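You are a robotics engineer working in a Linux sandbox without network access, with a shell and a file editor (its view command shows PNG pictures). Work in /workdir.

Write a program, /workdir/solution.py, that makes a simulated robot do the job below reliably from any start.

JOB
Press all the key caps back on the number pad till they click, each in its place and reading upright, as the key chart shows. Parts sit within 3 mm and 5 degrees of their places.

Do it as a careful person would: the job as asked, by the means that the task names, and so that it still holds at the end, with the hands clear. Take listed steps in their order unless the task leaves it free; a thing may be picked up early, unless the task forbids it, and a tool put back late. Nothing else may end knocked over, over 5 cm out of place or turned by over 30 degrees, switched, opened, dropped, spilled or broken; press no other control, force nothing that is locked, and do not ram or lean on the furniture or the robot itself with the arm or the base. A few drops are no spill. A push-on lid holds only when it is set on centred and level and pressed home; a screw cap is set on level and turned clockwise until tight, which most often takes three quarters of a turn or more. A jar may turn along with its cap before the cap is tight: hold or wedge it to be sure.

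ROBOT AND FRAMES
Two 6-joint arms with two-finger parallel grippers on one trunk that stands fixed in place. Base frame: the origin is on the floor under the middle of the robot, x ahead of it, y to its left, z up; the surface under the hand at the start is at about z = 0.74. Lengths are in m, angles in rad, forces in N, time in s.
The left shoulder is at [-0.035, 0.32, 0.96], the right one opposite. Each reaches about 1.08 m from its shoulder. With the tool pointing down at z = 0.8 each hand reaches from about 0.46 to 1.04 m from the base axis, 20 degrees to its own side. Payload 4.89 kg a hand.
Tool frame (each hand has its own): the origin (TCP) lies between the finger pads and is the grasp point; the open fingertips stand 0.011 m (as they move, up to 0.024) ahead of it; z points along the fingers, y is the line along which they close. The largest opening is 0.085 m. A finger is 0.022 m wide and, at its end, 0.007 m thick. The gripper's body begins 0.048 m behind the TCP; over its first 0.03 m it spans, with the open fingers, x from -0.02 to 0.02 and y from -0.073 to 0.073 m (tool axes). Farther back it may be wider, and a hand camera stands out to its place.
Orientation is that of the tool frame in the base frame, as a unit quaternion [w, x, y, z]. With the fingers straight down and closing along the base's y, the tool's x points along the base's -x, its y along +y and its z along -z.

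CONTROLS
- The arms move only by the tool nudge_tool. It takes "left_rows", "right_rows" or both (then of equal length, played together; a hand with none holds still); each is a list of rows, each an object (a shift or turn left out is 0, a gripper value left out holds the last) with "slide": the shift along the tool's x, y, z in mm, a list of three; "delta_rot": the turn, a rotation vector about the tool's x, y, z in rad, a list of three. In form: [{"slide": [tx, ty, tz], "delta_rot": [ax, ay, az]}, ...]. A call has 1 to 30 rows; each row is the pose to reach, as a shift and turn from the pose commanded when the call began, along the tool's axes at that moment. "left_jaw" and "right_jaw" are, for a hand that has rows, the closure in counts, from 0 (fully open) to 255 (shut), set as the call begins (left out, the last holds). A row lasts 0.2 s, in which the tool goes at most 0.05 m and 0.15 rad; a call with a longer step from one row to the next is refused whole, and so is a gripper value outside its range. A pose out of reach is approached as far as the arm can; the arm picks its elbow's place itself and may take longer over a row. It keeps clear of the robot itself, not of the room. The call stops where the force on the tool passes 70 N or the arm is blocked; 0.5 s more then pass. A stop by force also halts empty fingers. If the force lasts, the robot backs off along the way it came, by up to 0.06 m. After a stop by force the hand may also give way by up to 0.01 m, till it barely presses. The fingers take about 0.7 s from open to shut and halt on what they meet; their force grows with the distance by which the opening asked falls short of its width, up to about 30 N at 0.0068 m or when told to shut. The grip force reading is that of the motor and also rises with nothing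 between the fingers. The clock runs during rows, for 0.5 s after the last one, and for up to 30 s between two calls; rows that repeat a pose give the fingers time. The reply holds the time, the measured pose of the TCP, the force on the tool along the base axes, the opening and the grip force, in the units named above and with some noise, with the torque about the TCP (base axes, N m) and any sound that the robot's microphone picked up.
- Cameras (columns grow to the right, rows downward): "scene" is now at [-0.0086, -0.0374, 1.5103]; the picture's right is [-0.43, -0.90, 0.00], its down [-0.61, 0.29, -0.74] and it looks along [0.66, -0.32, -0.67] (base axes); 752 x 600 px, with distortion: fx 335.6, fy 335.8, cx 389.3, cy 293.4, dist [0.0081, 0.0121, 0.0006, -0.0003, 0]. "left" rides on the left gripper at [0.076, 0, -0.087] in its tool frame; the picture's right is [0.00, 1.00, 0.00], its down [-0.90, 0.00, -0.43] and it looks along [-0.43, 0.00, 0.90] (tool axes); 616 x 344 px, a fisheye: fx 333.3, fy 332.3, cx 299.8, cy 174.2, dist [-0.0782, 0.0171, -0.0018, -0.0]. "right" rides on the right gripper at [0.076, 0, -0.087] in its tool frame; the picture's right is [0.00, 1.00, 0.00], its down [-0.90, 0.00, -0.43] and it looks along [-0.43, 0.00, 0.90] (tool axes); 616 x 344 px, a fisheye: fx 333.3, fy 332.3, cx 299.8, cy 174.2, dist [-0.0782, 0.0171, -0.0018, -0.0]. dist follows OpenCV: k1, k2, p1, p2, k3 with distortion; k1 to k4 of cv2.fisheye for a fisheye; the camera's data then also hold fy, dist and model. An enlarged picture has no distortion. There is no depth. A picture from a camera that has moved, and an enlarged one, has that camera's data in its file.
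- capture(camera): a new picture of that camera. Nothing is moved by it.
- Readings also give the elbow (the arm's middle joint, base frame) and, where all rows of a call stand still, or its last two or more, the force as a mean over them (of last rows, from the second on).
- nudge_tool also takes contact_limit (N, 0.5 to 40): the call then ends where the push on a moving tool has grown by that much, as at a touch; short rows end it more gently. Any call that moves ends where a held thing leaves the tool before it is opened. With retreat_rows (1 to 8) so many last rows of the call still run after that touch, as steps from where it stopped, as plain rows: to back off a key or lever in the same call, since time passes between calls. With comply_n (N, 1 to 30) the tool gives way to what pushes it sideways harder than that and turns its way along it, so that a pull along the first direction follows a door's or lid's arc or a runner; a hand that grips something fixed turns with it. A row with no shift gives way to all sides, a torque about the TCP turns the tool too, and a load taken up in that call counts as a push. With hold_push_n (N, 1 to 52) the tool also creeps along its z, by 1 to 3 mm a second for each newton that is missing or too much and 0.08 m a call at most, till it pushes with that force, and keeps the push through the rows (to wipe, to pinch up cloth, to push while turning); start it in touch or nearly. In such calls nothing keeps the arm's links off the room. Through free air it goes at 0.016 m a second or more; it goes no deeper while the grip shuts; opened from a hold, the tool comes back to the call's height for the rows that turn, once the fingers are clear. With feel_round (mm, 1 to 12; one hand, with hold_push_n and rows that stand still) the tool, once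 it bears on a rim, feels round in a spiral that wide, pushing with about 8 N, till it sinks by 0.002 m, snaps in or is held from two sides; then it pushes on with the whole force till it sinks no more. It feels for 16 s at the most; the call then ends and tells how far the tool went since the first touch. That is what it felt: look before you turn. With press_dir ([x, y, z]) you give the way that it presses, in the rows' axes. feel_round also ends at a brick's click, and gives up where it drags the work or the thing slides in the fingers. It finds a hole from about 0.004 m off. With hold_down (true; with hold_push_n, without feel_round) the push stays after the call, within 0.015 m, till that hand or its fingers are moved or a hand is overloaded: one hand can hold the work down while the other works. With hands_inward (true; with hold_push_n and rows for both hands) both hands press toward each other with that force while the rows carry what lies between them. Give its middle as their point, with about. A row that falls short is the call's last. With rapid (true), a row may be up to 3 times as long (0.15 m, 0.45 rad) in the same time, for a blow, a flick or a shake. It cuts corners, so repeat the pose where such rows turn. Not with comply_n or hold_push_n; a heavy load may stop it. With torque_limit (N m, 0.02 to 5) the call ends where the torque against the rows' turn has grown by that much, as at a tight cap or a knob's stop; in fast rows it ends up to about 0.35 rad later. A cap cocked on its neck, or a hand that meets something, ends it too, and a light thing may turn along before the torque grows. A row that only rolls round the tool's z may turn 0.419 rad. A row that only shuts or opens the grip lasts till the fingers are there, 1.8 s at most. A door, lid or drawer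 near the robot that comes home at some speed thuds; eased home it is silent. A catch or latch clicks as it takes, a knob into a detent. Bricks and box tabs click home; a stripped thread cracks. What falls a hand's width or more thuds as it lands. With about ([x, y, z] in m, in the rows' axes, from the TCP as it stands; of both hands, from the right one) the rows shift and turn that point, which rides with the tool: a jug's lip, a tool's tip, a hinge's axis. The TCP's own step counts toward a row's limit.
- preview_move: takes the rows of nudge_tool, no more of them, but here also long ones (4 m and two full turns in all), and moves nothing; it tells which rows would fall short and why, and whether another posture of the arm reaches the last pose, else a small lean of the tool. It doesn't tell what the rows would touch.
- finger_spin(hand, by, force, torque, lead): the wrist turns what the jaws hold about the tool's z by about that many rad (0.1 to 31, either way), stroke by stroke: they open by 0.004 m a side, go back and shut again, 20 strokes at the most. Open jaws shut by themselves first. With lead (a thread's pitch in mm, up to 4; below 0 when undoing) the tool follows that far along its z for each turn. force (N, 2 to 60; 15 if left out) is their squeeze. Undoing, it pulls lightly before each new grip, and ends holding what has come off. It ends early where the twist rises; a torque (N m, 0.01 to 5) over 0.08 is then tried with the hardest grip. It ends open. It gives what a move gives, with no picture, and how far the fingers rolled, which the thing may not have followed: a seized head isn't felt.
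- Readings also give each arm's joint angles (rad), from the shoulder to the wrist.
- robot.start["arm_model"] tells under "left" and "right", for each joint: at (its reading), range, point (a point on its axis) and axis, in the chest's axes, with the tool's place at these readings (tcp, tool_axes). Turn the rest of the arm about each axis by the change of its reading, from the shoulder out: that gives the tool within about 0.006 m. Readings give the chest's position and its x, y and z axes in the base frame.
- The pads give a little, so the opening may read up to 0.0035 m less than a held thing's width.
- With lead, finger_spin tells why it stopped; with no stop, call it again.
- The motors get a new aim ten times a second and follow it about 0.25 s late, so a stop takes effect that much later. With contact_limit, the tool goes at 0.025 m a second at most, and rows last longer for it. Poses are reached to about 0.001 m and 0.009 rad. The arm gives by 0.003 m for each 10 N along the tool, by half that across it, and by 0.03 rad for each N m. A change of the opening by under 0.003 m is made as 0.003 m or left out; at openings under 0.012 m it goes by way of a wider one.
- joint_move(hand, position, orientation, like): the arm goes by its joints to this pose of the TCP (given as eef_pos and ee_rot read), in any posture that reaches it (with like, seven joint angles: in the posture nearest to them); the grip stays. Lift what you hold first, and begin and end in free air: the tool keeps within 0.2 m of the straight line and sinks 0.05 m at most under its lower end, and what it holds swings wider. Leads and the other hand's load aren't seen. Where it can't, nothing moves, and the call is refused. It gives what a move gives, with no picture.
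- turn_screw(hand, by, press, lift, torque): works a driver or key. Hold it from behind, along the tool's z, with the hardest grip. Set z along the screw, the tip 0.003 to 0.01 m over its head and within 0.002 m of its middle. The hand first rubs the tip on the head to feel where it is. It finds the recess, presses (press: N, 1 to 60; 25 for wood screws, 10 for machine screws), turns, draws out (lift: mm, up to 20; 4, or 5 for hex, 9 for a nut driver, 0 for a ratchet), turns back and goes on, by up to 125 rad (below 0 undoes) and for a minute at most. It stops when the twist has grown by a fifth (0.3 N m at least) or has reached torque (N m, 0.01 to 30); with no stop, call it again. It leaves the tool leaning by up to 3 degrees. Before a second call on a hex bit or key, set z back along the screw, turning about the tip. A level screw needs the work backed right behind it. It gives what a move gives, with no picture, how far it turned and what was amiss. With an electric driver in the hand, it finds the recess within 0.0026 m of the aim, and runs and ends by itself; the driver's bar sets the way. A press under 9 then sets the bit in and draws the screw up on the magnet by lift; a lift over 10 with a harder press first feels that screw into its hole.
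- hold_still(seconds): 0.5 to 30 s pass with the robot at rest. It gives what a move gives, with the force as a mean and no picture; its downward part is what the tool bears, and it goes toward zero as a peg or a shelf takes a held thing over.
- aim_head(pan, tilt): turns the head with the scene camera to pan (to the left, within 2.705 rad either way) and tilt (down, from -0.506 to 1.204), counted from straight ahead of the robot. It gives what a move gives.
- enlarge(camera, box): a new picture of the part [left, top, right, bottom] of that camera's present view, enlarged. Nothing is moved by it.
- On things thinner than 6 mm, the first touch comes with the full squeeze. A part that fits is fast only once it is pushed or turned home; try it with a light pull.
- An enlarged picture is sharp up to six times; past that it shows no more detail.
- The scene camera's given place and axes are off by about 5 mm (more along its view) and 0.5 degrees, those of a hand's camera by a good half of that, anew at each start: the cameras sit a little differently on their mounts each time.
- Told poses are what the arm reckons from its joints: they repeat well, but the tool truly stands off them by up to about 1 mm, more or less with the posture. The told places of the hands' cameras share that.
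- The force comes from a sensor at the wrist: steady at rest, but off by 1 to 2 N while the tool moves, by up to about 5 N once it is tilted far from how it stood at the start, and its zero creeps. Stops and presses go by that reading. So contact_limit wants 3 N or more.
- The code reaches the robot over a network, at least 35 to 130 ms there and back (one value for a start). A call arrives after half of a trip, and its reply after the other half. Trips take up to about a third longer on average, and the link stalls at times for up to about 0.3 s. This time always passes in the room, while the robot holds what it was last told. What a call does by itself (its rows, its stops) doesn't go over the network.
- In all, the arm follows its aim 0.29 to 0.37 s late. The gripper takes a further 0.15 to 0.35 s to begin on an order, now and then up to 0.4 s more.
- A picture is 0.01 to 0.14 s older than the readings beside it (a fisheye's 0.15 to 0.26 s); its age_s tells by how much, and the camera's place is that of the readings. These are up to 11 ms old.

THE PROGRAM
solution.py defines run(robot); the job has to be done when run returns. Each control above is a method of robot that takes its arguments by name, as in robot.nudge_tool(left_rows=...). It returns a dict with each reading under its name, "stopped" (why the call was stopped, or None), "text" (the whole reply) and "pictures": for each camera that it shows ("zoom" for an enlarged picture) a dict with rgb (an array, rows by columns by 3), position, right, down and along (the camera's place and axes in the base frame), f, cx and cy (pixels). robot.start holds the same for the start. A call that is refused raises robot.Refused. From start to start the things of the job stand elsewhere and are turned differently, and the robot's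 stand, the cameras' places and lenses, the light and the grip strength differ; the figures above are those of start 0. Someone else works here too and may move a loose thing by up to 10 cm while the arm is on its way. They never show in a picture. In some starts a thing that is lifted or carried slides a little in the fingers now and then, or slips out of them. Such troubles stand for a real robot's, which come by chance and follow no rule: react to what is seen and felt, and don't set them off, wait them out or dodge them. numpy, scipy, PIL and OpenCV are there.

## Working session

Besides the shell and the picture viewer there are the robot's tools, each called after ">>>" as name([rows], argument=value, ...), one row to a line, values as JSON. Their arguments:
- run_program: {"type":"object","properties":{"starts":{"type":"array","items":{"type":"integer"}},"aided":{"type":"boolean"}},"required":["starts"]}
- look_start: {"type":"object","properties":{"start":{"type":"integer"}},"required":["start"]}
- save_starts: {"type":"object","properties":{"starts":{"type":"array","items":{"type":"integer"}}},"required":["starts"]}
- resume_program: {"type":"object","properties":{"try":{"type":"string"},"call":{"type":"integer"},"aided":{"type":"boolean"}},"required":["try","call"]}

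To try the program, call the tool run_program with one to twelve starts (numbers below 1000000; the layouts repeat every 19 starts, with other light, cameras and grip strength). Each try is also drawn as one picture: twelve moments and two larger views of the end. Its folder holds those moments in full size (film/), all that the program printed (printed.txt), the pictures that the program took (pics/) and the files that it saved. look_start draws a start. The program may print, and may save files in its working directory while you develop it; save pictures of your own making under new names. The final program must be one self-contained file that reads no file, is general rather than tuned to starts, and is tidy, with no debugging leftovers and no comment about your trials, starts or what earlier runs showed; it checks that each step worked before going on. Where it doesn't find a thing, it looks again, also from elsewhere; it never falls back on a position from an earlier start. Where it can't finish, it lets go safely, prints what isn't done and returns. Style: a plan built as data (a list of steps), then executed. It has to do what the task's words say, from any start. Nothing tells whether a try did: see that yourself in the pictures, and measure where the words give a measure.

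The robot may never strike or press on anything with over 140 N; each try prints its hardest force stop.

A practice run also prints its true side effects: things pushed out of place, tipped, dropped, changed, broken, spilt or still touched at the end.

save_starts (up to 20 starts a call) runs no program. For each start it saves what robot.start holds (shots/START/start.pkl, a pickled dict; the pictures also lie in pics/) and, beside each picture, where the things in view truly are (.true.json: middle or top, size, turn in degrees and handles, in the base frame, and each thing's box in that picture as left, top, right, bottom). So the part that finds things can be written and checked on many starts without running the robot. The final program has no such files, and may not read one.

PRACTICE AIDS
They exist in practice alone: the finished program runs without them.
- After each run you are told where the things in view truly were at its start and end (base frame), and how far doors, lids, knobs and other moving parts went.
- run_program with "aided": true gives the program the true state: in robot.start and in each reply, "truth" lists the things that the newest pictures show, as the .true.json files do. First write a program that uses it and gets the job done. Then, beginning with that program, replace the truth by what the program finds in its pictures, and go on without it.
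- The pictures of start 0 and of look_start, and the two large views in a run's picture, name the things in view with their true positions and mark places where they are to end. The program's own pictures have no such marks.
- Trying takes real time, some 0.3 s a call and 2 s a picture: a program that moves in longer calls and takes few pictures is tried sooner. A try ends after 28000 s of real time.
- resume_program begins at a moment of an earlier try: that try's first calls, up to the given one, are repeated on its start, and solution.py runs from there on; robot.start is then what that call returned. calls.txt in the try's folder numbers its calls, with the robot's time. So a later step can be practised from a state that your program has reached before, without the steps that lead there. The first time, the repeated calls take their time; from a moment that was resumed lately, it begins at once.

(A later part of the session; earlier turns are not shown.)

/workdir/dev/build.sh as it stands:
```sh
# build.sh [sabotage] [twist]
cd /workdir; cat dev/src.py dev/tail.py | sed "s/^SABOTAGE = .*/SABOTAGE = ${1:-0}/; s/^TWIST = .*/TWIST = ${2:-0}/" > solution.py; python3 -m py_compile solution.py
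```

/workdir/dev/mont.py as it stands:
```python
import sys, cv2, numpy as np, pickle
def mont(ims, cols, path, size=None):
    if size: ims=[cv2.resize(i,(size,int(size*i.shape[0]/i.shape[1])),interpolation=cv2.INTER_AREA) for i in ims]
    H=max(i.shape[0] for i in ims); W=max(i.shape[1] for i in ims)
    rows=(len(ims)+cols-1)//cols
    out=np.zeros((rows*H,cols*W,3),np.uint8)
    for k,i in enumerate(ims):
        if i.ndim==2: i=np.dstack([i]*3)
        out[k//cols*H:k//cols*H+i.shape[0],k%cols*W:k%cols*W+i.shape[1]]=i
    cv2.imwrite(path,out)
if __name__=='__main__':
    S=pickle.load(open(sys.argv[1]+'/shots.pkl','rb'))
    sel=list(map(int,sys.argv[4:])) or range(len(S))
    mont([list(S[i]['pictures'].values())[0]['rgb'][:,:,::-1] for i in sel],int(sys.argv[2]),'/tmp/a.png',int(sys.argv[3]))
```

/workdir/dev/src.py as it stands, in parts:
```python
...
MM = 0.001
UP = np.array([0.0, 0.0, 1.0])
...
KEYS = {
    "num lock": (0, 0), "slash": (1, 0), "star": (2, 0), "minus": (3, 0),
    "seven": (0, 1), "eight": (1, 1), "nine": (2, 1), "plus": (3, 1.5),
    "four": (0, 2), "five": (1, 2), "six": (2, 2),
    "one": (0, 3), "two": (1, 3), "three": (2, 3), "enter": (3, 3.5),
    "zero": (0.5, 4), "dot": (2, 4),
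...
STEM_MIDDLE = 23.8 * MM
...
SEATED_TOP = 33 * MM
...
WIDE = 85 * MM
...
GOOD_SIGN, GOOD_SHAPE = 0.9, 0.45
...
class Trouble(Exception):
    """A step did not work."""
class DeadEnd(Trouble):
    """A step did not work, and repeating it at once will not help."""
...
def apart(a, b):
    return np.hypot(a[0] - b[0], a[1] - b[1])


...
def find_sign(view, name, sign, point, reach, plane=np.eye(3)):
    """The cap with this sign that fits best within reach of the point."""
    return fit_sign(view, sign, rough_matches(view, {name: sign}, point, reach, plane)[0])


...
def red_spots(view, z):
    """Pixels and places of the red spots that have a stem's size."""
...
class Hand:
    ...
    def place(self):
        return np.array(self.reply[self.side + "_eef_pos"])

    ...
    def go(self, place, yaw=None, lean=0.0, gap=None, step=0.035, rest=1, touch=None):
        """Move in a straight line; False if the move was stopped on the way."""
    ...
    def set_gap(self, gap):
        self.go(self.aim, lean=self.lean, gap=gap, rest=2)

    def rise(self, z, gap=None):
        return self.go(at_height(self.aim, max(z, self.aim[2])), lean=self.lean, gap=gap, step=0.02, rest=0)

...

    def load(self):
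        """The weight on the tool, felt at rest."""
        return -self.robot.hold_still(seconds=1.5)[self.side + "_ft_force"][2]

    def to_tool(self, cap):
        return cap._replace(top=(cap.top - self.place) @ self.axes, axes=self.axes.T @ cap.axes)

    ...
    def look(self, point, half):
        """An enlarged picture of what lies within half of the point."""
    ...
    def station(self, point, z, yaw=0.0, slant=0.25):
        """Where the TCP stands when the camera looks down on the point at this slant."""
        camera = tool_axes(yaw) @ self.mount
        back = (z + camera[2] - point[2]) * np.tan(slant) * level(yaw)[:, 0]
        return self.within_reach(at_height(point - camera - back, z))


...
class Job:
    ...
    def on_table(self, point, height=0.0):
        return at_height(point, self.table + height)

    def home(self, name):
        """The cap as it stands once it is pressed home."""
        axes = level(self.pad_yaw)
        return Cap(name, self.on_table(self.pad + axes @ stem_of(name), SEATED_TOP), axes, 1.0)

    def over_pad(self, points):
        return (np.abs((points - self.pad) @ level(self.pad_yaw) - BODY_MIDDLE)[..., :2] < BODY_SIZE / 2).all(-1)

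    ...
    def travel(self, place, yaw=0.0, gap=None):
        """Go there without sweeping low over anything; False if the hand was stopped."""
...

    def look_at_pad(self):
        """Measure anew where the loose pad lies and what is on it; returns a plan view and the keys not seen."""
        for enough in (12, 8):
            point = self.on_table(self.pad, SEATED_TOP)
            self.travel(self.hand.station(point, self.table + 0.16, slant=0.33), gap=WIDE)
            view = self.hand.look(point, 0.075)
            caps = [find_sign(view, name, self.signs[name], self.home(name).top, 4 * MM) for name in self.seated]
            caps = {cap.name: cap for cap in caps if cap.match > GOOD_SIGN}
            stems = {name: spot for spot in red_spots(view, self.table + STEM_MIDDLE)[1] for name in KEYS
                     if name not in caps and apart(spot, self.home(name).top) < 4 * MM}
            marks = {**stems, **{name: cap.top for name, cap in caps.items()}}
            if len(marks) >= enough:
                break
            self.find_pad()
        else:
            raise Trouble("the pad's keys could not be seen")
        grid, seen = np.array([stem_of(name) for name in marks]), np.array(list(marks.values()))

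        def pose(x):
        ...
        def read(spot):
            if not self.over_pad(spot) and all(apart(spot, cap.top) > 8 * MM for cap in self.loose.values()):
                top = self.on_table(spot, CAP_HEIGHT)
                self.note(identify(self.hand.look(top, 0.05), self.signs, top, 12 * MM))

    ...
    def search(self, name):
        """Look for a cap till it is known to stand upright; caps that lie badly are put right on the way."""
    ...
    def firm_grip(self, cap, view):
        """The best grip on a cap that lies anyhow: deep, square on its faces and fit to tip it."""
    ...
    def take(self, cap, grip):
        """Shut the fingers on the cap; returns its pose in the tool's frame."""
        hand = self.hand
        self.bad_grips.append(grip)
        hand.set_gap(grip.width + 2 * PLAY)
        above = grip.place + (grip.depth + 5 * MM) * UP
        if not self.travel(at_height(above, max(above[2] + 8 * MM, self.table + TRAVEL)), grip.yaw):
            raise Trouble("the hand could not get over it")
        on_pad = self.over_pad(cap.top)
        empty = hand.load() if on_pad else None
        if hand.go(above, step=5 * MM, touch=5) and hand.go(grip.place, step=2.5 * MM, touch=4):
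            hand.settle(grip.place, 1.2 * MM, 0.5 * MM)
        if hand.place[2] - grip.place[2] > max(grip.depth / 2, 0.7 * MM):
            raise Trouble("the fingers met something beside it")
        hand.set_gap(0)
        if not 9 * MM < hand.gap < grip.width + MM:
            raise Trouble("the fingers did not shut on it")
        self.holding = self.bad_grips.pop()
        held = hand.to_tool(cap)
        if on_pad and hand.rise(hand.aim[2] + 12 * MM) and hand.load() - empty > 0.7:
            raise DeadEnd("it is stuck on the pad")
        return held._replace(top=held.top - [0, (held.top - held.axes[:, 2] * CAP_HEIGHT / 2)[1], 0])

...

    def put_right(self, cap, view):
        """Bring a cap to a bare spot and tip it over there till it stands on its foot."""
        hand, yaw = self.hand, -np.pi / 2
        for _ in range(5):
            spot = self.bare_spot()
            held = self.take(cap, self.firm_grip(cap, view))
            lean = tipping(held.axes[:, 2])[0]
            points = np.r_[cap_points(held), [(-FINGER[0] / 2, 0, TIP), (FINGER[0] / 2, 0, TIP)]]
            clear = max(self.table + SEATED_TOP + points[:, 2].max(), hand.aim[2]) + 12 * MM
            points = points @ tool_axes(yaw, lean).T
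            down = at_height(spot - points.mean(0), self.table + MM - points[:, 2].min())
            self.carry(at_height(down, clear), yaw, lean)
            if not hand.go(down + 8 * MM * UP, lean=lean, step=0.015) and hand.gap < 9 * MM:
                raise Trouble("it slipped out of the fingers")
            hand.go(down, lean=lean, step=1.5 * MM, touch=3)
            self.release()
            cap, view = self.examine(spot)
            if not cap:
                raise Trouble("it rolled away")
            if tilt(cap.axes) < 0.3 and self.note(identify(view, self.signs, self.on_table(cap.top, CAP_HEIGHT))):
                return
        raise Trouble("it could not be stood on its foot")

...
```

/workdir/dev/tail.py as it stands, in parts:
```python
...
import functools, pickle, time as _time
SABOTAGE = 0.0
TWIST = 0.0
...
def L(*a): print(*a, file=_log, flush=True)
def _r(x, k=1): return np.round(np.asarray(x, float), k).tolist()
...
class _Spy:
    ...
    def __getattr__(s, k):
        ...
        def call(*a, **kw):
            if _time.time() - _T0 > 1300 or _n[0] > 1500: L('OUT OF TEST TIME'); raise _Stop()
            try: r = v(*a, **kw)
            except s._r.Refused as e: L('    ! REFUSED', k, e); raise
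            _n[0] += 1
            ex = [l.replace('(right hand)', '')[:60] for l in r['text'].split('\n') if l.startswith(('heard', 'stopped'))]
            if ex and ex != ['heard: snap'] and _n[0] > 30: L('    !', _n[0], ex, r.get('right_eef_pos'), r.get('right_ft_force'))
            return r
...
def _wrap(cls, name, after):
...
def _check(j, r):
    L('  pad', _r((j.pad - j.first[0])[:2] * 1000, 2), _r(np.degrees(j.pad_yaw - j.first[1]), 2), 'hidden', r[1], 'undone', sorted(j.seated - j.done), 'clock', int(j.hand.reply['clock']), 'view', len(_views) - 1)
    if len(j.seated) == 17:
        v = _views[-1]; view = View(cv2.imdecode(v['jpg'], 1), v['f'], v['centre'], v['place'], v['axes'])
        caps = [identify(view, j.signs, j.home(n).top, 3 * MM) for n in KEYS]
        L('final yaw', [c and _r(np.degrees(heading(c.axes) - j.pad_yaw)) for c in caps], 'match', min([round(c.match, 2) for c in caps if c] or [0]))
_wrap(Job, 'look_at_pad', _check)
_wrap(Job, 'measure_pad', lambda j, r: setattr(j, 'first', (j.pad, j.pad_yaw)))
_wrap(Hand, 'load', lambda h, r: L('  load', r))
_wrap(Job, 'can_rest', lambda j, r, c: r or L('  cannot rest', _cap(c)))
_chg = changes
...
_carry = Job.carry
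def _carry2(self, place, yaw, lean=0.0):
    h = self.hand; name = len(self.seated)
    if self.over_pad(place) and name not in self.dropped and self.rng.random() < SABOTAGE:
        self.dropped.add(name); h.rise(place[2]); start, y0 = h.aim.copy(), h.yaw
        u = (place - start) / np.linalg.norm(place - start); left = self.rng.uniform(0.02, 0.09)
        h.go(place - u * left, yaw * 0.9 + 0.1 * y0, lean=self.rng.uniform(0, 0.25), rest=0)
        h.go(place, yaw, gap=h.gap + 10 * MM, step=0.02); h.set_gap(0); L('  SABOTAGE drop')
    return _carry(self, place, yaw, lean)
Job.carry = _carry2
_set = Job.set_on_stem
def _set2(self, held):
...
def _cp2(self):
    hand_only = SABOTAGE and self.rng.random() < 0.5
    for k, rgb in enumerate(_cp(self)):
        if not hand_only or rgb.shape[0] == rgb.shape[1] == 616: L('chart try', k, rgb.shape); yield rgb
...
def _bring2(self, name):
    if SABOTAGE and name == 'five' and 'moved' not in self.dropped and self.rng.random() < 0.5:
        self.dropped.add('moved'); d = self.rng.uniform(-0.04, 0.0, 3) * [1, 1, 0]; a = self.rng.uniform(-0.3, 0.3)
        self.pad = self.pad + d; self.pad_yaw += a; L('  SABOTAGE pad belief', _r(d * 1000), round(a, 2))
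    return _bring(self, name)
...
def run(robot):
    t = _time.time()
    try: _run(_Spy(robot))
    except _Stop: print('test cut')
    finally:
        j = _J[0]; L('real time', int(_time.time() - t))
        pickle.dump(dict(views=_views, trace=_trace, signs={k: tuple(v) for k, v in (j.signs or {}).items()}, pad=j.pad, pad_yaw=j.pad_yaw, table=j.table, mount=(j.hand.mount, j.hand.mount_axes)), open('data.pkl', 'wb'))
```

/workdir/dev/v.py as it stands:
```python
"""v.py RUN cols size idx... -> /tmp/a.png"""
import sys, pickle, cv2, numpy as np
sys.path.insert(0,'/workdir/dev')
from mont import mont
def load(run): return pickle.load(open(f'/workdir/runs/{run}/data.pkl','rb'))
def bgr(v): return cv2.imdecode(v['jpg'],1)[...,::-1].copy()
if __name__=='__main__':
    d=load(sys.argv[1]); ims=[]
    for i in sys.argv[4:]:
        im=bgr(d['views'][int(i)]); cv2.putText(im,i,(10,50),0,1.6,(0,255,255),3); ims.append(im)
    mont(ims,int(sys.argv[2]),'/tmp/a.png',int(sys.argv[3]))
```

View /tmp/a.png

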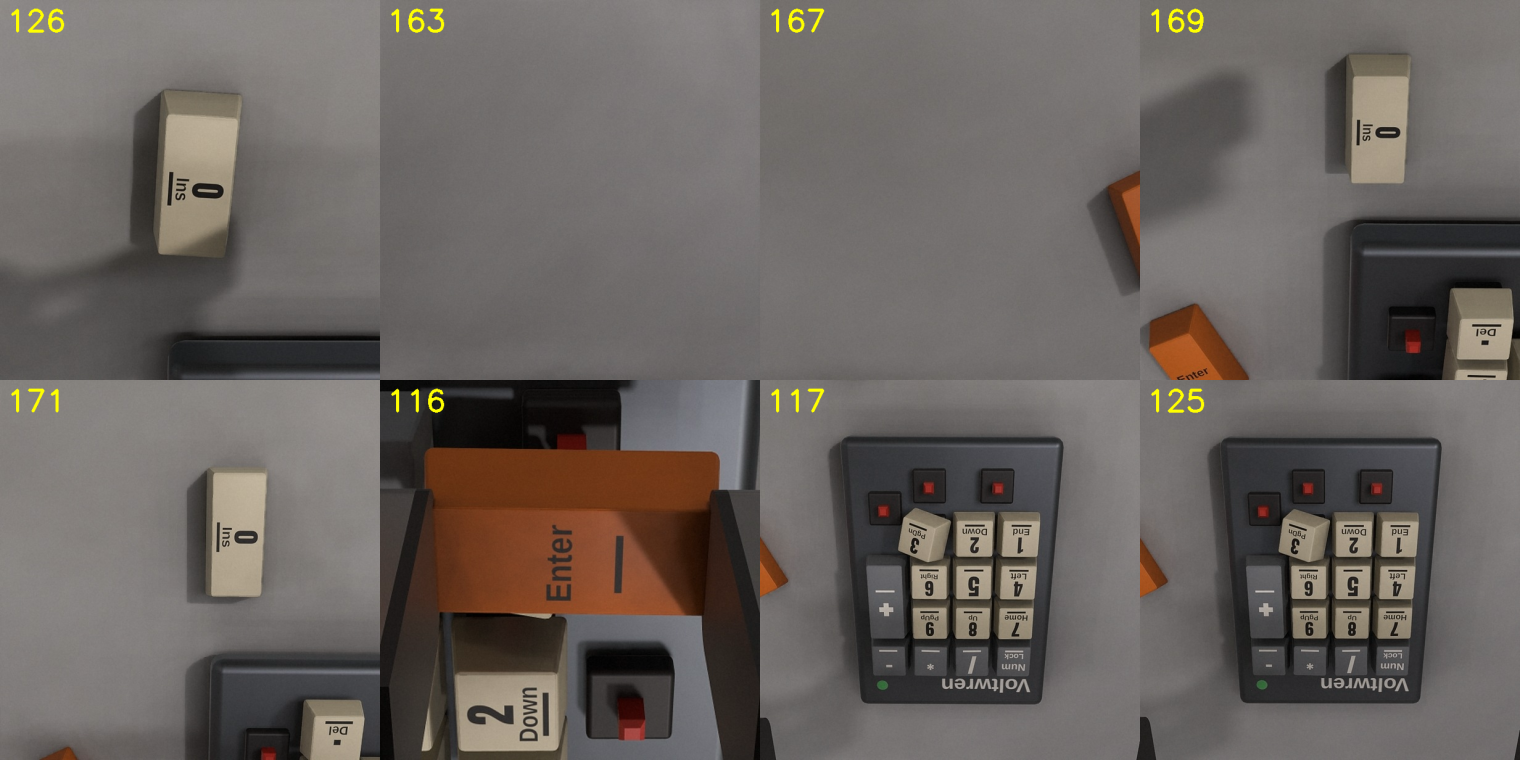

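```bash
cd /workdir; python3 - <<'E'
s=open('dev/src.py').read()
def rep(a,b,n=1):
    global s
    assert s.count(a)==n,(s.count(a),a)
    s=s.replace(a,b)
def between(a,b,new):
    global s
    i=s.index(a); j=s.index(b,i)
    s=s[:i]+new+s[j:]
between('    def load(self):','    def to_tool(','')
rep('''        on_pad = self.over_pad(cap.top)
        empty = hand.load() if on_pad else None
''','')
rep('''        if on_pad and hand.rise(hand.aim[2] + 12 * MM) and hand.load() - empty > 0.7:
            raise DeadEnd("it is stuck on the pad")
''','')
between('    def look_at_pad(self):','            marks = {**stems','''    def keys_seen(self, view, reach, lift=0.0):
        """By key, the seated caps and the bare stems that show within reach of their places."""
        places = {name: self.home(name).top + lift * UP for name in KEYS}
        caps = [find_sign(view, name, self.signs[name], places[name], reach) for name in self.seated]
        caps = {cap.name: cap for cap in caps if cap.match > GOOD_SIGN and apart(cap.top, places[cap.name]) < reach}
        spots = red_spots(view, self.table + STEM_MIDDLE + lift)[1]
        return caps, {name: spot for spot in spots for name in KEYS
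                      if name not in caps and apart(spot, places[name]) < reach}

    def look_at_pad(self):
        """Measure anew where the loose pad lies and what is on it; returns a plan view and the keys not seen."""
        for enough in (12, 8):
            point = self.on_table(self.pad, SEATED_TOP)
            self.travel(self.hand.station(point, self.table + 0.16, slant=0.33), gap=WIDE)
            view = self.hand.look(point, 0.075)
            caps, stems = self.keys_seen(view, 4 * MM)
''')
rep('''    def put_right(self, cap, view):''','''    def ease_off_pad(self):
        """Lift a cap that lay on the pad a little, and see that the pad does not come along."""
        lift = 12 * MM
        self.hand.rise(self.hand.aim[2] + lift)
        view = self.hand.look(self.on_table(self.pad, SEATED_TOP), 0.065)
        stayed, came = (sum(map(len, self.keys_seen(view, 2 * MM, height))) for height in (0, lift))
        if came > stayed + 2:
            raise DeadEnd("a cap is stuck on the pad")

    def put_right(self, cap, view):''')
rep('''            held = self.take(cap, self.firm_grip(cap, view))
''','''            held = self.take(cap, self.firm_grip(cap, view))
            if self.over_pad(cap.top):
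                self.ease_off_pad()
''')
open('dev/src.py','w').write(s)
t=open('dev/tail.py').read()
t=t.replace("_wrap(Hand, 'load', lambda h, r: L('  load', r))","_wrap(Job, 'keys_seen', lambda j, r, v, reach, lift=0.0: reach < 0.003 and L('  keys seen', lift, len(r[0]), len(r[1])))")
i=t.index("def _carry2("); k=t.index("Job.carry = _carry2")
t=t[:i]+'''def _carry2(self, place, yaw, lean=0.0):
    h = self.hand; name = len(self.seated), bool(self.over_pad(place))
    if name not in self.dropped and self.rng.random() < SABOTAGE * (1 if name[1] else 0.3):
        self.dropped.add(name); h.rise(place[2]); start, y0 = h.aim.copy(), h.yaw
        t = self.rng.choice([0, 1, self.rng.random(), self.rng.random(), self.rng.random()])
        h.go(start + (place - start) * t, y0 + (yaw - y0) * t, lean=self.rng.uniform(0, 0.3), rest=0); at = h.place
        h.go(h.aim + (place - start) / np.linalg.norm(place - start) * 0.07 * (0 < t < 1), lean=h.lean, gap=h.gap + 10 * MM, step=0.015); h.set_gap(0); L('  SABOTAGE drop', round(t, 2), _r(at[:2] * 1000, 0))
        raise Trouble("it slipped out of the fingers")
    return _carry(self, place, yaw, lean)
'''+t[k:]
t=t.replace("hand_only = SABOTAGE and self.rng.random() < 0.5","hand_only = False").replace("name == 'five' and 'moved' not in self.dropped and self.rng.random() < 0.5","name == 'five' and 'moved' not in self.dropped and self.rng.random() < 0.0")
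t=t.replace("> 1300 or _n[0] > 1500","> 1700 or _n[0] > 2000")
open('dev/tail.py','w').write(t)
E
cat > dev/s2.sh <<'E'
# s2.sh RUNPREFIX : compact story of each recovery
for f in /workdir/runs/$1*/log.txt; do echo "== $f"; python3 - $f <<'P'
import sys,re
out=[]
for l in open(sys.argv[1]):
    l=l.strip()
    if l.startswith('SABOTAGE drop'): out.append('\nD'+l.split()[2])
    elif l.startswith('SABOTAGE'): out.append('\n'+l[9:])
    elif l.startswith('!') and 'held thing' in l: out.append('\nSLIP@'+l.split()[1])
    elif l.startswith('!') and ('REFUSED' in l or 'snap' in l or 'changed by' not in l): out.append('\n'+l[:110])
    elif l.startswith('TROUBLE') and 'slipped' not in l: out.append('['+re.sub(r' call \d+ view','',l[8:])[:44]+re.findall(r' \d+$',l)[0]+']')
    elif l.startswith('examine'):
        m=re.search(r"\('(\w+)', \[.*?, .*?, (\d+).*'tilt', (\d+).*?(0\.\d+)\).*view (\d+)",l)
        out.append(f"{'L' if m[1] in('zero','plus','enter') else 's'}{m[3]}/z{m[2][1:]}/{m[4][1:]}" if m else 'none'+l.split()[-1])
    elif l.startswith('cannot rest'): out.append('x')
    elif l.startswith('keys seen'): out.append('k%d'%sum(map(int,l.split()[3:])))
    elif l.startswith('squared'): out.append('sq')
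    elif l.startswith(('OUT','real time')) or (l.startswith('survey') and ' 17 ' not in l): out.append('\n'+l)
    elif l.startswith('final yaw'):
        v=eval(l[10:l.index('match')]); out.append('\nmaxyaw %s'%(None if None in v else max(map(abs,v))))
print(' '.join(out).strip())
P
done
E
sh dev/build.sh 0.45 0
```

```text
(no output)
```

>>> run_program(starts=[118,119,120,121,122,123])

```text
start 118: the program ran to its end; ended at 1974 s after 1131 calls; force stops 1, the hardest at 70 N; side effects: none; picture: runs/017_start118/film.png
truly, at the start (base frame, m): num lock key cap middle [0.701, -0.288, 0.746], turned 123.0 degrees; slash key cap middle [0.444, -0.479, 0.746], turned 25.0 degrees; star key cap middle [0.436, -0.437, 0.746], turned 131.0 degrees; minus key cap middle [0.554, -0.636, 0.746], turned -55.0 degrees; seven key cap middle [0.516, -0.594, 0.746], turned -172.0 degrees; eight key cap middle [0.709, -0.61, 0.746], turned -125.0 degrees; nine key cap middle [0.714, -0.457, 0.746], turned -146.0 degrees; plus key cap middle [0.635, -0.606, 0.746], turned -125.0 degrees; four key cap middle [0.545, -0.306, 0.746], turned 95.0 degrees; five key cap middle [0.404, -0.618, 0.746], turned 142.0 degrees; six key cap middle [0.649, -0.312, 0.746], turned 31.0 degrees; one key cap middle [0.615, -0.395, 0.746], turned -25.0 degrees; two key cap middle [0.507, -0.411, 0.746], turned -27.0 degrees; three key cap middle [0.562, -0.57, 0.746], turned 21.0 degrees; enter key cap middle [0.657, -0.38, 0.746], turned -8.0 degrees; zero key cap middle [0.435, -0.702, 0.746], turned 114.0 degrees
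truly, at the end (base frame, m): num lock key cap middle [0.646, -0.461, 0.767], turned -92.0 degrees; slash key cap middle [0.646, -0.48, 0.767], turned -90.0 degrees; star key cap middle [0.646, -0.499, 0.767], turned -90.0 degrees; minus key cap middle [0.646, -0.518, 0.767], turned -90.0 degrees; seven key cap middle [0.627, -0.461, 0.767], turned -90.0 degrees; eight key cap middle [0.627, -0.48, 0.767], turned -90.0 degrees; nine key cap middle [0.627, -0.499, 0.767], turned -90.0 degrees; plus key cap middle [0.618, -0.518, 0.767], turned -90.0 degrees; four key cap middle [0.608, -0.461, 0.767], turned -90.0 degrees; five key cap middle [0.608, -0.48, 0.767], turned -90.0 degrees; six key cap middle [0.608, -0.499, 0.767], turned -89.0 degrees; one key cap middle [0.589, -0.461, 0.767], turned -90.0 degrees; two key cap middle [0.589, -0.48, 0.767], turned -90.0 degrees; three key cap middle [0.589, -0.499, 0.767], turned -89.0 degrees; enter key cap middle [0.58, -0.518, 0.767], turned -89.0 degrees; zero key cap middle [0.57, -0.471, 0.767], turned -90.0 degrees
All key caps are pressed home.

start 119: the program ran to its end; ended at 1617 s after 984 calls; force stops 0; side effects: none; picture: runs/017_start119/film.png
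truly, at the start (base frame, m): num lock key cap middle [0.459, -0.468, 0.746], turned -23.0 degrees; slash key cap middle [0.706, -0.567, 0.746], turned 39.0 degrees; star key cap middle [0.623, -0.285, 0.746], turned 26.0 degrees; minus key cap middle [0.644, -0.759, 0.746], turned -117.0 degrees; seven key cap middle [0.634, -0.681, 0.746], turned -137.0 degrees; eight key cap middle [0.653, -0.592, 0.746], turned 138.0 degrees; nine key cap middle [0.687, -0.199, 0.746], turned 144.0 degrees; plus key cap middle [0.54, -0.539, 0.746], turned 111.0 degrees; four key cap middle [0.488, -0.334, 0.746], turned -46.0 degrees; five key cap middle [0.487, -0.587, 0.746], turned -30.0 degrees; six key cap middle [0.725, -0.729, 0.746], turned -171.0 degrees; one key cap middle [0.672, -0.262, 0.746], turned 79.0 degrees; two key cap middle [0.649, -0.33, 0.746], turned 144.0 degrees; three key cap middle [0.505, -0.296, 0.746], turned -3.0 degrees; enter key cap middle [0.4, -0.271, 0.746], turned -17.0 degrees; zero key cap middle [0.632, -0.211, 0.746], turned 153.0 degrees
truly, at the end (base frame, m): num lock key cap middle [0.646, -0.411, 0.767], turned -90.0 degrees; slash key cap middle [0.646, -0.43, 0.767], turned -90.0 degrees; star key cap middle [0.646, -0.449, 0.767], turned -91.0 degrees; minus key cap middle [0.646, -0.468, 0.767], turned -89.0 degrees; seven key cap middle [0.627, -0.411, 0.767], turned -90.0 degrees; eight key cap middle [0.627, -0.43, 0.767], turned -90.0 degrees; nine key cap middle [0.627, -0.449, 0.767], turned -92.0 degrees; plus key cap middle [0.618, -0.468, 0.767], turned -90.0 degrees; four key cap middle [0.608, -0.411, 0.767], turned -90.0 degrees; five key cap middle [0.608, -0.43, 0.767], turned -90.0 degrees; six key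 cap middle [0.608, -0.449, 0.767], turned -88.0 degrees; one key cap middle [0.589, -0.411, 0.767], turned -91.0 degrees; two key cap middle [0.589, -0.43, 0.767], turned -90.0 degrees; three key cap middle [0.589, -0.449, 0.767], turned -90.0 degrees; enter key cap middle [0.58, -0.468, 0.767], turned -90.0 degrees; zero key cap middle [0.57, -0.421, 0.767], turned -91.0 degrees
All key caps are pressed home.

start 120: the program ran to its end; ended at 1760 s after 1036 calls; force stops 0; side effects: none; picture: runs/017_start120/film.png
truly, at the start (base frame, m): num lock key cap middle [0.854, -0.265, 0.746], turned -104.0 degrees; slash key cap middle [0.595, -0.59, 0.746], turned -171.0 degrees; star key cap middle [0.716, -0.644, 0.746], turned 129.0 degrees; minus key cap middle [0.85, -0.334, 0.746], turned 159.0 degrees; seven key cap middle [0.844, -0.612, 0.746], turned 119.0 degrees; eight key cap middle [0.593, -0.404, 0.746], turned -150.0 degrees; nine key cap middle [0.694, -0.361, 0.746], turned -151.0 degrees; plus key cap middle [0.775, -0.301, 0.746], turned 32.0 degrees; four key cap middle [0.731, -0.287, 0.746], turned 4.0 degrees; five key cap middle [0.779, -0.52, 0.746], turned 36.0 degrees; six key cap middle [0.6, -0.316, 0.746], turned 73.0 degrees; one key cap middle [0.497, -0.331, 0.746], turned -131.0 degrees; two key cap middle [0.594, -0.25, 0.746], turned 127.0 degrees; three key cap middle [0.832, -0.498, 0.746], turned 110.0 degrees; enter key cap middle [0.775, -0.235, 0.746], turned -108.0 degrees; zero key cap middle [0.564, -0.529, 0.746], turned -147.0 degrees
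truly, at the end (base frame, m): num lock key cap middle [0.746, -0.412, 0.767], turned -90.0 degrees; slash key cap middle [0.746, -0.431, 0.767], turned -90.0 degrees; star key cap middle [0.746, -0.45, 0.767], turned -90.0 degrees; minus key cap middle [0.746, -0.469, 0.767], turned -90.0 degrees; seven key cap middle [0.727, -0.412, 0.767], turned -90.0 degrees; eight key cap middle [0.727, -0.431, 0.767], turned -90.0 degrees; nine key cap middle [0.727, -0.45, 0.767], turned -90.0 degrees; plus key cap middle [0.718, -0.469, 0.767], turned -92.0 degrees; four key cap middle [0.708, -0.412, 0.767], turned -90.0 degrees; five key cap middle [0.708, -0.431, 0.767], turned -90.0 degrees; six key cap middle [0.708, -0.45, 0.767], turned -91.0 degrees; one key cap middle [0.689, -0.412, 0.767], turned -89.0 degrees; two key cap middle [0.689, -0.431, 0.767], turned -90.0 degrees; three key cap middle [0.689, -0.45, 0.767], turned -90.0 degrees; enter key cap middle [0.68, -0.469, 0.767], turned -90.0 degrees; zero key cap middle [0.67, -0.421, 0.767], turned -90.0 degrees
All key caps are pressed home.

start 121: the program ran to its end; ended at 2097 s after 1311 calls; force stops 0; side effects: none; picture: runs/017_start121/film.png
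truly, at the start (base frame, m): num lock key cap middle [0.681, -0.198, 0.746], turned -44.0 degrees; slash key cap middle [0.673, -0.385, 0.746], turned -19.0 degrees; star key cap middle [0.866, -0.526, 0.746], turned -70.0 degrees; minus key cap middle [0.779, -0.609, 0.746], turned 55.0 degrees; seven key cap middle [0.658, -0.516, 0.746], turned 112.0 degrees; eight key cap middle [0.869, -0.358, 0.746], turned -5.0 degrees; nine key cap middle [0.752, -0.296, 0.746], turned 13.0 degrees; plus key cap middle [0.851, -0.187, 0.746], turned 99.0 degrees; four key cap middle [0.792, -0.54, 0.746], turned -20.0 degrees; five key cap middle [0.886, -0.575, 0.746], turned -12.0 degrees; six key cap middle [0.824, -0.622, 0.746], turned 42.0 degrees; one key cap middle [0.617, -0.315, 0.746], turned -89.0 degrees; two key cap middle [0.718, -0.431, 0.746], turned -4.0 degrees; three key cap middle [0.907, -0.365, 0.746], turned 139.0 degrees; enter key cap middle [0.854, -0.278, 0.746], turned 19.0 degrees; zero key cap middle [0.58, -0.629, 0.746], turned -161.0 degrees
truly, at the end (base frame, m): num lock key cap middle [0.847, -0.411, 0.767], turned -91.0 degrees; slash key cap middle [0.847, -0.43, 0.767], turned -91.0 degrees; star key cap middle [0.847, -0.449, 0.767], turned -89.0 degrees; minus key cap middle [0.847, -0.468, 0.767], turned -89.0 degrees; seven key cap middle [0.828, -0.411, 0.767], turned -90.0 degrees; eight key cap middle [0.828, -0.43, 0.767], turned -91.0 degrees; nine key cap middle [0.828, -0.449, 0.767], turned -90.0 degrees; plus key cap middle [0.818, -0.468, 0.767], turned -90.0 degrees; four key cap middle [0.809, -0.411, 0.767], turned -90.0 degrees; five key cap middle [0.809, -0.43, 0.767], turned -90.0 degrees; six key cap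 middle [0.809, -0.449, 0.767], turned -90.0 degrees; one key cap middle [0.79, -0.411, 0.767], turned -90.0 degrees; two key cap middle [0.79, -0.43, 0.767], turned -90.0 degrees; three key cap middle [0.79, -0.449, 0.767], turned -90.0 degrees; enter key cap middle [0.78, -0.468, 0.767], turned -90.0 degrees; zero key cap middle [0.771, -0.421, 0.767], turned -90.0 degrees
All key caps are pressed home.

start 122: the program ran to its end; ended at 2002 s after 1191 calls; force stops 1, the hardest at 70 N; side effects: none; picture: runs/017_start122/film.png
truly, at the start (base frame, m): num lock key cap middle [0.6, -0.322, 0.746], turned 168.0 degrees; slash key cap middle [0.696, -0.347, 0.746], turned 114.0 degrees; star key cap middle [0.589, -0.391, 0.746], turned 28.0 degrees; minus key cap middle [0.487, -0.473, 0.746], turned 124.0 degrees; seven key cap middle [0.482, -0.429, 0.746], turned 164.0 degrees; eight key cap middle [0.681, -0.391, 0.746], turned 85.0 degrees; nine key cap middle [0.693, -0.667, 0.746], turned 165.0 degrees; plus key cap middle [0.701, -0.284, 0.746], turned -64.0 degrees; four key cap middle [0.727, -0.628, 0.746], turned 28.0 degrees; five key cap middle [0.726, -0.745, 0.746], turned 160.0 degrees; six key cap middle [0.616, -0.67, 0.746], turned 59.0 degrees; one key cap middle [0.562, -0.609, 0.746], turned -67.0 degrees; two key cap middle [0.67, -0.238, 0.746], turned -82.0 degrees; three key cap middle [0.532, -0.407, 0.746], turned 58.0 degrees; enter key cap middle [0.817, -0.273, 0.746], turned 52.0 degrees; zero key cap middle [0.42, -0.369, 0.746], turned -159.0 degrees
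truly, at the end (base frame, m): num lock key cap middle [0.696, -0.461, 0.767], turned -90.0 degrees; slash key cap middle [0.696, -0.48, 0.767], turned -90.0 degrees; star key cap middle [0.696, -0.499, 0.767], turned -90.0 degrees; minus key cap middle [0.696, -0.518, 0.767], turned -90.0 degrees; seven key cap middle [0.677, -0.461, 0.767], turned -90.0 degrees; eight key cap middle [0.677, -0.48, 0.767], turned -90.0 degrees; nine key cap middle [0.677, -0.499, 0.767], turned -90.0 degrees; plus key cap middle [0.668, -0.518, 0.767], turned -90.0 degrees; four key cap middle [0.658, -0.461, 0.767], turned -91.0 degrees; five key cap middle [0.658, -0.48, 0.767], turned -90.0 degrees; six key cap middle [0.658, -0.499, 0.767], turned -90.0 degrees; one key cap middle [0.639, -0.461, 0.767], turned -90.0 degrees; two key cap middle [0.639, -0.48, 0.767], turned -90.0 degrees; three key cap middle [0.639, -0.499, 0.767], turned -90.0 degrees; enter key cap middle [0.63, -0.518, 0.767], turned -90.0 degrees; zero key cap middle [0.62, -0.471, 0.767], turned -90.0 degrees
All key caps are pressed home.

start 123: the program ran to its end; ended at 2283 s after 1265 calls; force stops 0; side effects: none; picture: runs/017_start123/film.png
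truly, at the start (base frame, m): num lock key cap middle [0.6, -0.195, 0.746], turned 59.0 degrees; slash key cap middle [0.579, -0.363, 0.746], turned 63.0 degrees; star key cap middle [0.61, -0.243, 0.746], turned -145.0 degrees; minus key cap middle [0.539, -0.411, 0.746], turned 105.0 degrees; seven key cap middle [0.665, -0.534, 0.746], turned 147.0 degrees; eight key cap middle [0.406, -0.482, 0.746], turned -164.0 degrees; nine key cap middle [0.491, -0.327, 0.746], turned -111.0 degrees; plus key cap middle [0.762, -0.332, 0.746], turned -107.0 degrees; four key cap middle [0.486, -0.514, 0.746], turned 146.0 degrees; five key cap middle [0.482, -0.429, 0.746], turned -149.0 degrees; six key cap middle [0.632, -0.606, 0.746], turned -34.0 degrees; one key cap middle [0.638, -0.299, 0.746], turned -122.0 degrees; two key cap middle [0.443, -0.284, 0.746], turned -132.0 degrees; three key cap middle [0.567, -0.297, 0.746], turned -47.0 degrees; enter key cap middle [0.787, -0.436, 0.746], turned -135.0 degrees; zero key cap middle [0.811, -0.714, 0.746], turned -71.0 degrees
truly, at the end (base frame, m): num lock key cap middle [0.697, -0.411, 0.767], turned -90.0 degrees; slash key cap middle [0.697, -0.43, 0.767], turned -90.0 degrees; star key cap middle [0.697, -0.449, 0.767], turned -90.0 degrees; minus key cap middle [0.696, -0.468, 0.767], turned -90.0 degrees; seven key cap middle [0.678, -0.411, 0.767], turned -90.0 degrees; eight key cap middle [0.678, -0.43, 0.767], turned -89.0 degrees; nine key cap middle [0.678, -0.449, 0.767], turned -91.0 degrees; plus key cap middle [0.668, -0.468, 0.767], turned -90.0 degrees; four key cap middle [0.659, -0.411, 0.767], turned -90.0 degrees; five key cap middle [0.659, -0.43, 0.767], turned -90.0 degrees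; six key cap middle [0.659, -0.449, 0.767], turned -90.0 degrees; one key cap middle [0.64, -0.411, 0.767], turned -90.0 degrees; two key cap middle [0.64, -0.43, 0.767], turned -90.0 degrees; three key cap middle [0.64, -0.449, 0.767], turned -91.0 degrees; enter key cap middle [0.63, -0.468, 0.767], turned -90.0 degrees; zero key cap middle [0.621, -0.421, 0.767], turned -90.0 degrees
All key caps are pressed home.
```

```bash
cd /workdir; sh dev/s2.sh 017; grep -h -B4 -A3 "70 N\|passed\|force on the tool [^c]" runs/017_start118/log.txt runs/017_start122/log.txt | cut -c1-150
```

```text
== /workdir/runs/017_start118/log.txt
D1.0 
SLIP@137 s96/z48/.65 s2/z53/.61 
D0.0 s98/z47/.6 s0/z52/.63 
D0.0 
D0.21 [take the fingers met something beside it 126 126] s4/z52/.55 [bring there was no room to take it 141 141] 
D1.0 s94/z70/.7 k11 k0 s98/z48/.75 s2/z52/.6 
D0.48 [take the fingers did not shut on it 195 195] 
! 757 ['stopped in row 1 : the force on the tool passed its limit at'] [0.635, -0.4041, 0.7707] [-0.5, 0.3, 2. s4/z52/.58 [bring there was no room to take it 209 209] 
D0.98 s42/z74/.68 k11 k0 s1/z52/.57 
SLIP@869 
D0.74 s178/z41/.69 s94/z48/.65 s3/z52/.58 
SLIP@1066 [set_on_stem it did not go onto its stem 274 274] 
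maxyaw 1.3 
real time 1245
== /workdir/runs/017_start119/log.txt
D0.0 
D0.86 s124/z69/.66 k11 k0 s97/z47/.56 s0/z52/.54 
D0.73 s160/z64/.7 k15 k0 s93/z47/.62 s2/z52/.52 
D0.14 
D0.93 s2/z85/.61 k14 k0 s2/z52/.55 
D0.04 s178/z40/.68 s94/z48/.66 s3/z52/.57 [take the fingers did not shut on it 202 202] 
SLIP@858 
D1.0 
D0.0 
maxyaw 1.9 
real time 1017
== /workdir/runs/017_start120/log.txt
D0.0 
D0.06 
D0.12 s179/z41/.65 s94/z48/.65 s2/z52/.58 
D0.82 s73/z74/.66 k12 k0 s4/z52/.57 
D0.05 L96/z48/.64 L96/z48/.66 
D0.0 
D0.0 s177/z41/.67 s94/z48/.61 s2/z52/.55 
D0.6 
D0.35 
SLIP@930 
D0.31 L96/z48/.68 L1/z52/.59 
maxyaw 1.6 
real time 1105
== /workdir/runs/017_start121/log.txt
D0.33 s92/z47/.5 s3/z52/.52 
D0.32 
D0.34 s173/z40/.61 s94/z48/.59 s3/z52/.53 
D0.47 s100/z47/.7 
SLIP@514 
D0.87 x s93/z69/.63 k9 k0 s3/z52/.52 
D0.0 
D0.36 
D1.0 s45/z72/.62 k5 k0 s2/z52/.49 
D0.0 
SLIP@918 s179/z57/.6 [take the fingers met something beside it 249 249] s179/z56/.61 s94/z48/.62 
D0.0 s96/z47/.69 s2/z52/.49 [set_on_stem it did not go onto its stem 285 285] 
SLIP@1129 
D0.88 L1/z86/.52 k5 k0 L2/z52/.59 
D0.8 
D0.06 
maxyaw 1.6 
real time 1412
== /workdir/runs/017_start122/log.txt
D0.32 s96/z47/.59 s4/z52/.6 
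D0.08 s1/z52/.66 
D0.95 s95/z48/.66 s97/z47/.64 s1/z52/.64 
D1.0 
D0.52 [take the fingers met something beside it 147 147] s3/z52/.58 [bring there was no room to take it 158 158] 
D0.06 L178/z40/.62 L95/z47/.61 x L3/z52/.6 
D0.0 
D0.01 
D0.31 s179/z40/.69 
D0.0 s177/z40/.68 s93/z48/.64 s3/z52/.58 
D0.42 
! 1094 ['stopped in row 1 : the force on the tool passed its limit at'] [0.4222, -0.3693, 0.776] [-0.8, 0.4, 0 [take the fingers did not shut on it 281 281] 
D0.84 
maxyaw 0.5 
real time 1343
== /workdir/runs/017_start123/log.txt
D0.73 s159/z64/.65 k9 k0 s177/z39/.63 s95/z47/.64 s2/z52/.59 
D1.0 
D0.58 L1/z85/.52 k15 k2 L1/z52/.62 
D0.72 s139/z61/.69 k15 k0 s91/z48/.63 s3/z52/.56 
D1.0 s171/z67/.64 k15 k0 s94/z48/.67 s2/z52/.5 
SLIP@703 
D0.88 s2/z75/.7 k4 k0 s4/z52/.55 
SLIP@867 s99/z47/.77 s96/z47/.58 s96/z48/.59 s95/z48/.56 s96/z48/.59 s96/z48/.58 [put_right it could not be stood on its foot  239] s95/z48/.61 
D0.52 s178/z40/.74 s94/z47/.68 s4/z52/.55 
D0.0 
D1.0 sq 
maxyaw 2.2 
real time 1443
  pad changes [[622.0, -420.0], [653.0, -402.0]]
  new things (0, 0) [[788.0, -690.0], [787.0, -669.0], [791.0, -326.0], [808.0, -300.0]] call 745
('six', [632.0, -403.0, 752.0], 'tilt', 0.0, 'hd', 58.0, 1.0) call 748 view 204
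  firm [635.0, -404.0, 769.0] yaw -15.0 w 22.5 depth 6.8
    ! 757 ['stopped in row 1 : the force on the tool passed its limit at'] [0.635, -0.4041, 0.7707] [-0.5, 0.3, 2.1]
  take [3.2, 0.0, 18.2] gap 0.0158 yaw -15.0 lean [0.0, 0.0]
  examine [466.0, -488.0] ('dot', [467.0, -488.0, 752.0], 'tilt', 4.0, 'hd', 91.0, 0.58) call 772 view 209
  TROUBLE bring there was no room to take it call 772 view 209
--
  rest 0.1 view 279
  pressed [(-0.1, 19.7, True)]
  pad [0.29, 0.07] 0.01 hidden [] undone [] clock 1839 view 280
('zero', [421.0, -370.0, 752.0], 'tilt', 0.0, 'hd', -68.0, 0.99) call 1089 view 281
    ! 1094 ['stopped in row 1 : the force on the tool passed its limit at'] [0.4222, -0.3693, 0.776] [-0.8, 0.4, 0.4]
  TROUBLE take the fingers did not shut on it call 1094 view 281
  pad [0.4, 0.03] 0.02 hidden [] undone [] clock 1861 view 282
  rest None view 283
```

```bash
cd /workdir; python3 - <<'E'
import sys; sys.path.insert(0,'dev')
from v import load,bgr
from mont import mont
import numpy as np
ims=[]
for run,a,b,vs in (('017_start122',1088,1096,(281,)),('017_start118',751,759,(195,204))):
  d=load(run); print(run,d['table'],d['pad'])
  for t in d['trace']:
    if a<=t[0]<=b: print(t[0],np.round(t[1]*1000,1),np.round(t[2]*1000,1),round(np.degrees(t[4])),t[5],t[6],t[7],{k:(round(float(v),4) if v is not None else v) for k,v in t[8].items() if k in('gap','touch')})
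  ims+=[bgr(d['views'][i]) for i in vs]
d=load('017_start122')
ims+=[bgr(v) for v in d['views'][282:] if v['half']==0.04][:1]
mont(ims,4,'/tmp/a.png',380)
E
grep -A8 "call 1094" runs/017_start122/log.txt | cut -c1-120 | tail -6;  grep -B3 -A1 "did not shut" runs/017_start118/log.txt runs/017_start119/log.txt -h| cut -c1-130
```

```text
017_start122 0.7404 [ 0.65900256 -0.48992569  0.7642    ]
1088 [ 421.4 -369.4  812.4] [ 421.6 -369.7  812.5] 0 [-0.4, 0.0, 0.4] 0.0853 True {'gap': 0.085}
1090 [ 421.5 -369.5  812.4] [ 421.6 -369.7  812.6] 0 [-0.5, 0.2, 0.5] 0.0443 True {'gap': 0.0441}
1091 [ 421.2 -369.8  812.4] [ 421.6 -369.7  812.6] -68 [-0.4, -0.1, -0.3] 0.0443 True {'gap': None}
1092 [ 421.2 -369.8  781.1] [ 421.4 -369.3  781.6] -68 [-0.7, -0.6, 0.4] 0.0443 True {'touch': 5.0}
1093 [ 421.2 -369.8  773.1] [ 421.4 -369.5  772.9] -68 [-1.0, -0.1, 0.0] 0.0443 True {'touch': 4.0}
1094 [ 421.2 -369.7  773.1] [ 422.2 -369.3  776. ] -68 [-0.8, 0.4, 0.4] 0.0 False {'gap': 0.0}
1095 [ 422.2 -369.3  832.4] [ 421.8 -369.2  832.7] -68 [-0.3, 0.1, -0.7] 0.0 True {'gap': None}
1096 [ 422.1 -369.3  900.4] [ 421.7 -369.4  900.9] -68 [-0.7, 0.2, -0.5] 0.0 True {'gap': None}
017_start118 0.7404999999999999 [ 0.60858411 -0.4895034   0.7643    ]
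752 [ 443.7 -490.7 1050.5] [ 443.9 -490.7 1050.3] 0 [-0.7, 0.6, -0.4] 0.0295 True {'gap': 0.0295}
753 [ 634.8 -404.  1050.4] [ 634.2 -404.1 1050.4] -15 [-0.5, -0.8, 0.0] 0.0295 True {'gap': None}
754 [ 634.8 -404.   812.5] [ 635.2 -404.2  813. ] -15 [-0.5, 0.2, 0.3] 0.0295 True {'gap': None}
755 [ 634.8 -404.   781.2] [ 635.  -403.7  781.5] -15 [-0.9, -0.3, 0.0] 0.0295 True {'touch': 5.0}
756 [ 634.8 -404.   769.4] [ 634.6 -403.7  769.2] -15 [-0.2, 0.0, 0.0] 0.0295 True {'touch': 4.0}
757 [ 634.8 -403.9  769.4] [ 635.  -404.1  770.7] -15 [-0.5, 0.3, 2.1] 0.0158 False {'gap': 0.0}
758 [ 635.  -404.1  815.8] [ 635.  -404.3  815.9] -15 [-0.4, -0.1, 0.5] 0.0158 True {'gap': None}
759 [ 466.2 -490.7  815.8] [ 466.2 -490.5  815.6] -90 [-0.4, 0.0, -0.3] 0.0158 True {}
  pad [0.45, 0.14] -0.01 hidden [] undone [] clock 1867 view 284
  new things (-0.17, 0.19) [[668.0, -112.0]] call 1110
('zero', [412.0, -373.0, 752.0], 'tilt', 0.0, 'hd', -68.0, 0.99) call 1113 view 289
  take [-0.2, 0.0, 20.9] gap 0.034 yaw -68.0 lean [0.0, 0.0]
  held [-0.3, 0.1, 0.0] -0.5 0.997 yaw -0.0 view 290
  rest 0.3 view 291
  new things (0, 0) [[784.0, -669.0], [782.0, -310.0], [639.0, -414.0]] call 716
('six', [632.0, -403.0, 752.0], 'tilt', 0.0, 'hd', 58.0, 1.0) call 719 view 194
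  firm [632.0, -403.0, 777.0] yaw -33.0 w 18.2 depth -0.4
  TROUBLE take the fingers did not shut on it call 728 view 195
  pad [0.28, -0.1] -0.02 hidden [] undone [] clock 1242 view 196
--
  pressed [(-0.0, 23.3, True)]
  pad [0.27, -0.22] -0.01 hidden [] undone [] clock 1409 view 201
('zero', [632.0, -211.0, 752.0], 'tilt', 0.0, 'hd', -116.0, 1.0) call 852 view 202
  TROUBLE take the fingers did not shut on it call 857 view 202
    ! 858 ['stopped in row 3 : the held thing left the tool; the command'] [0.6319, -0.2116, 0.8225] [-0.3, -0.2, -1.3]
```

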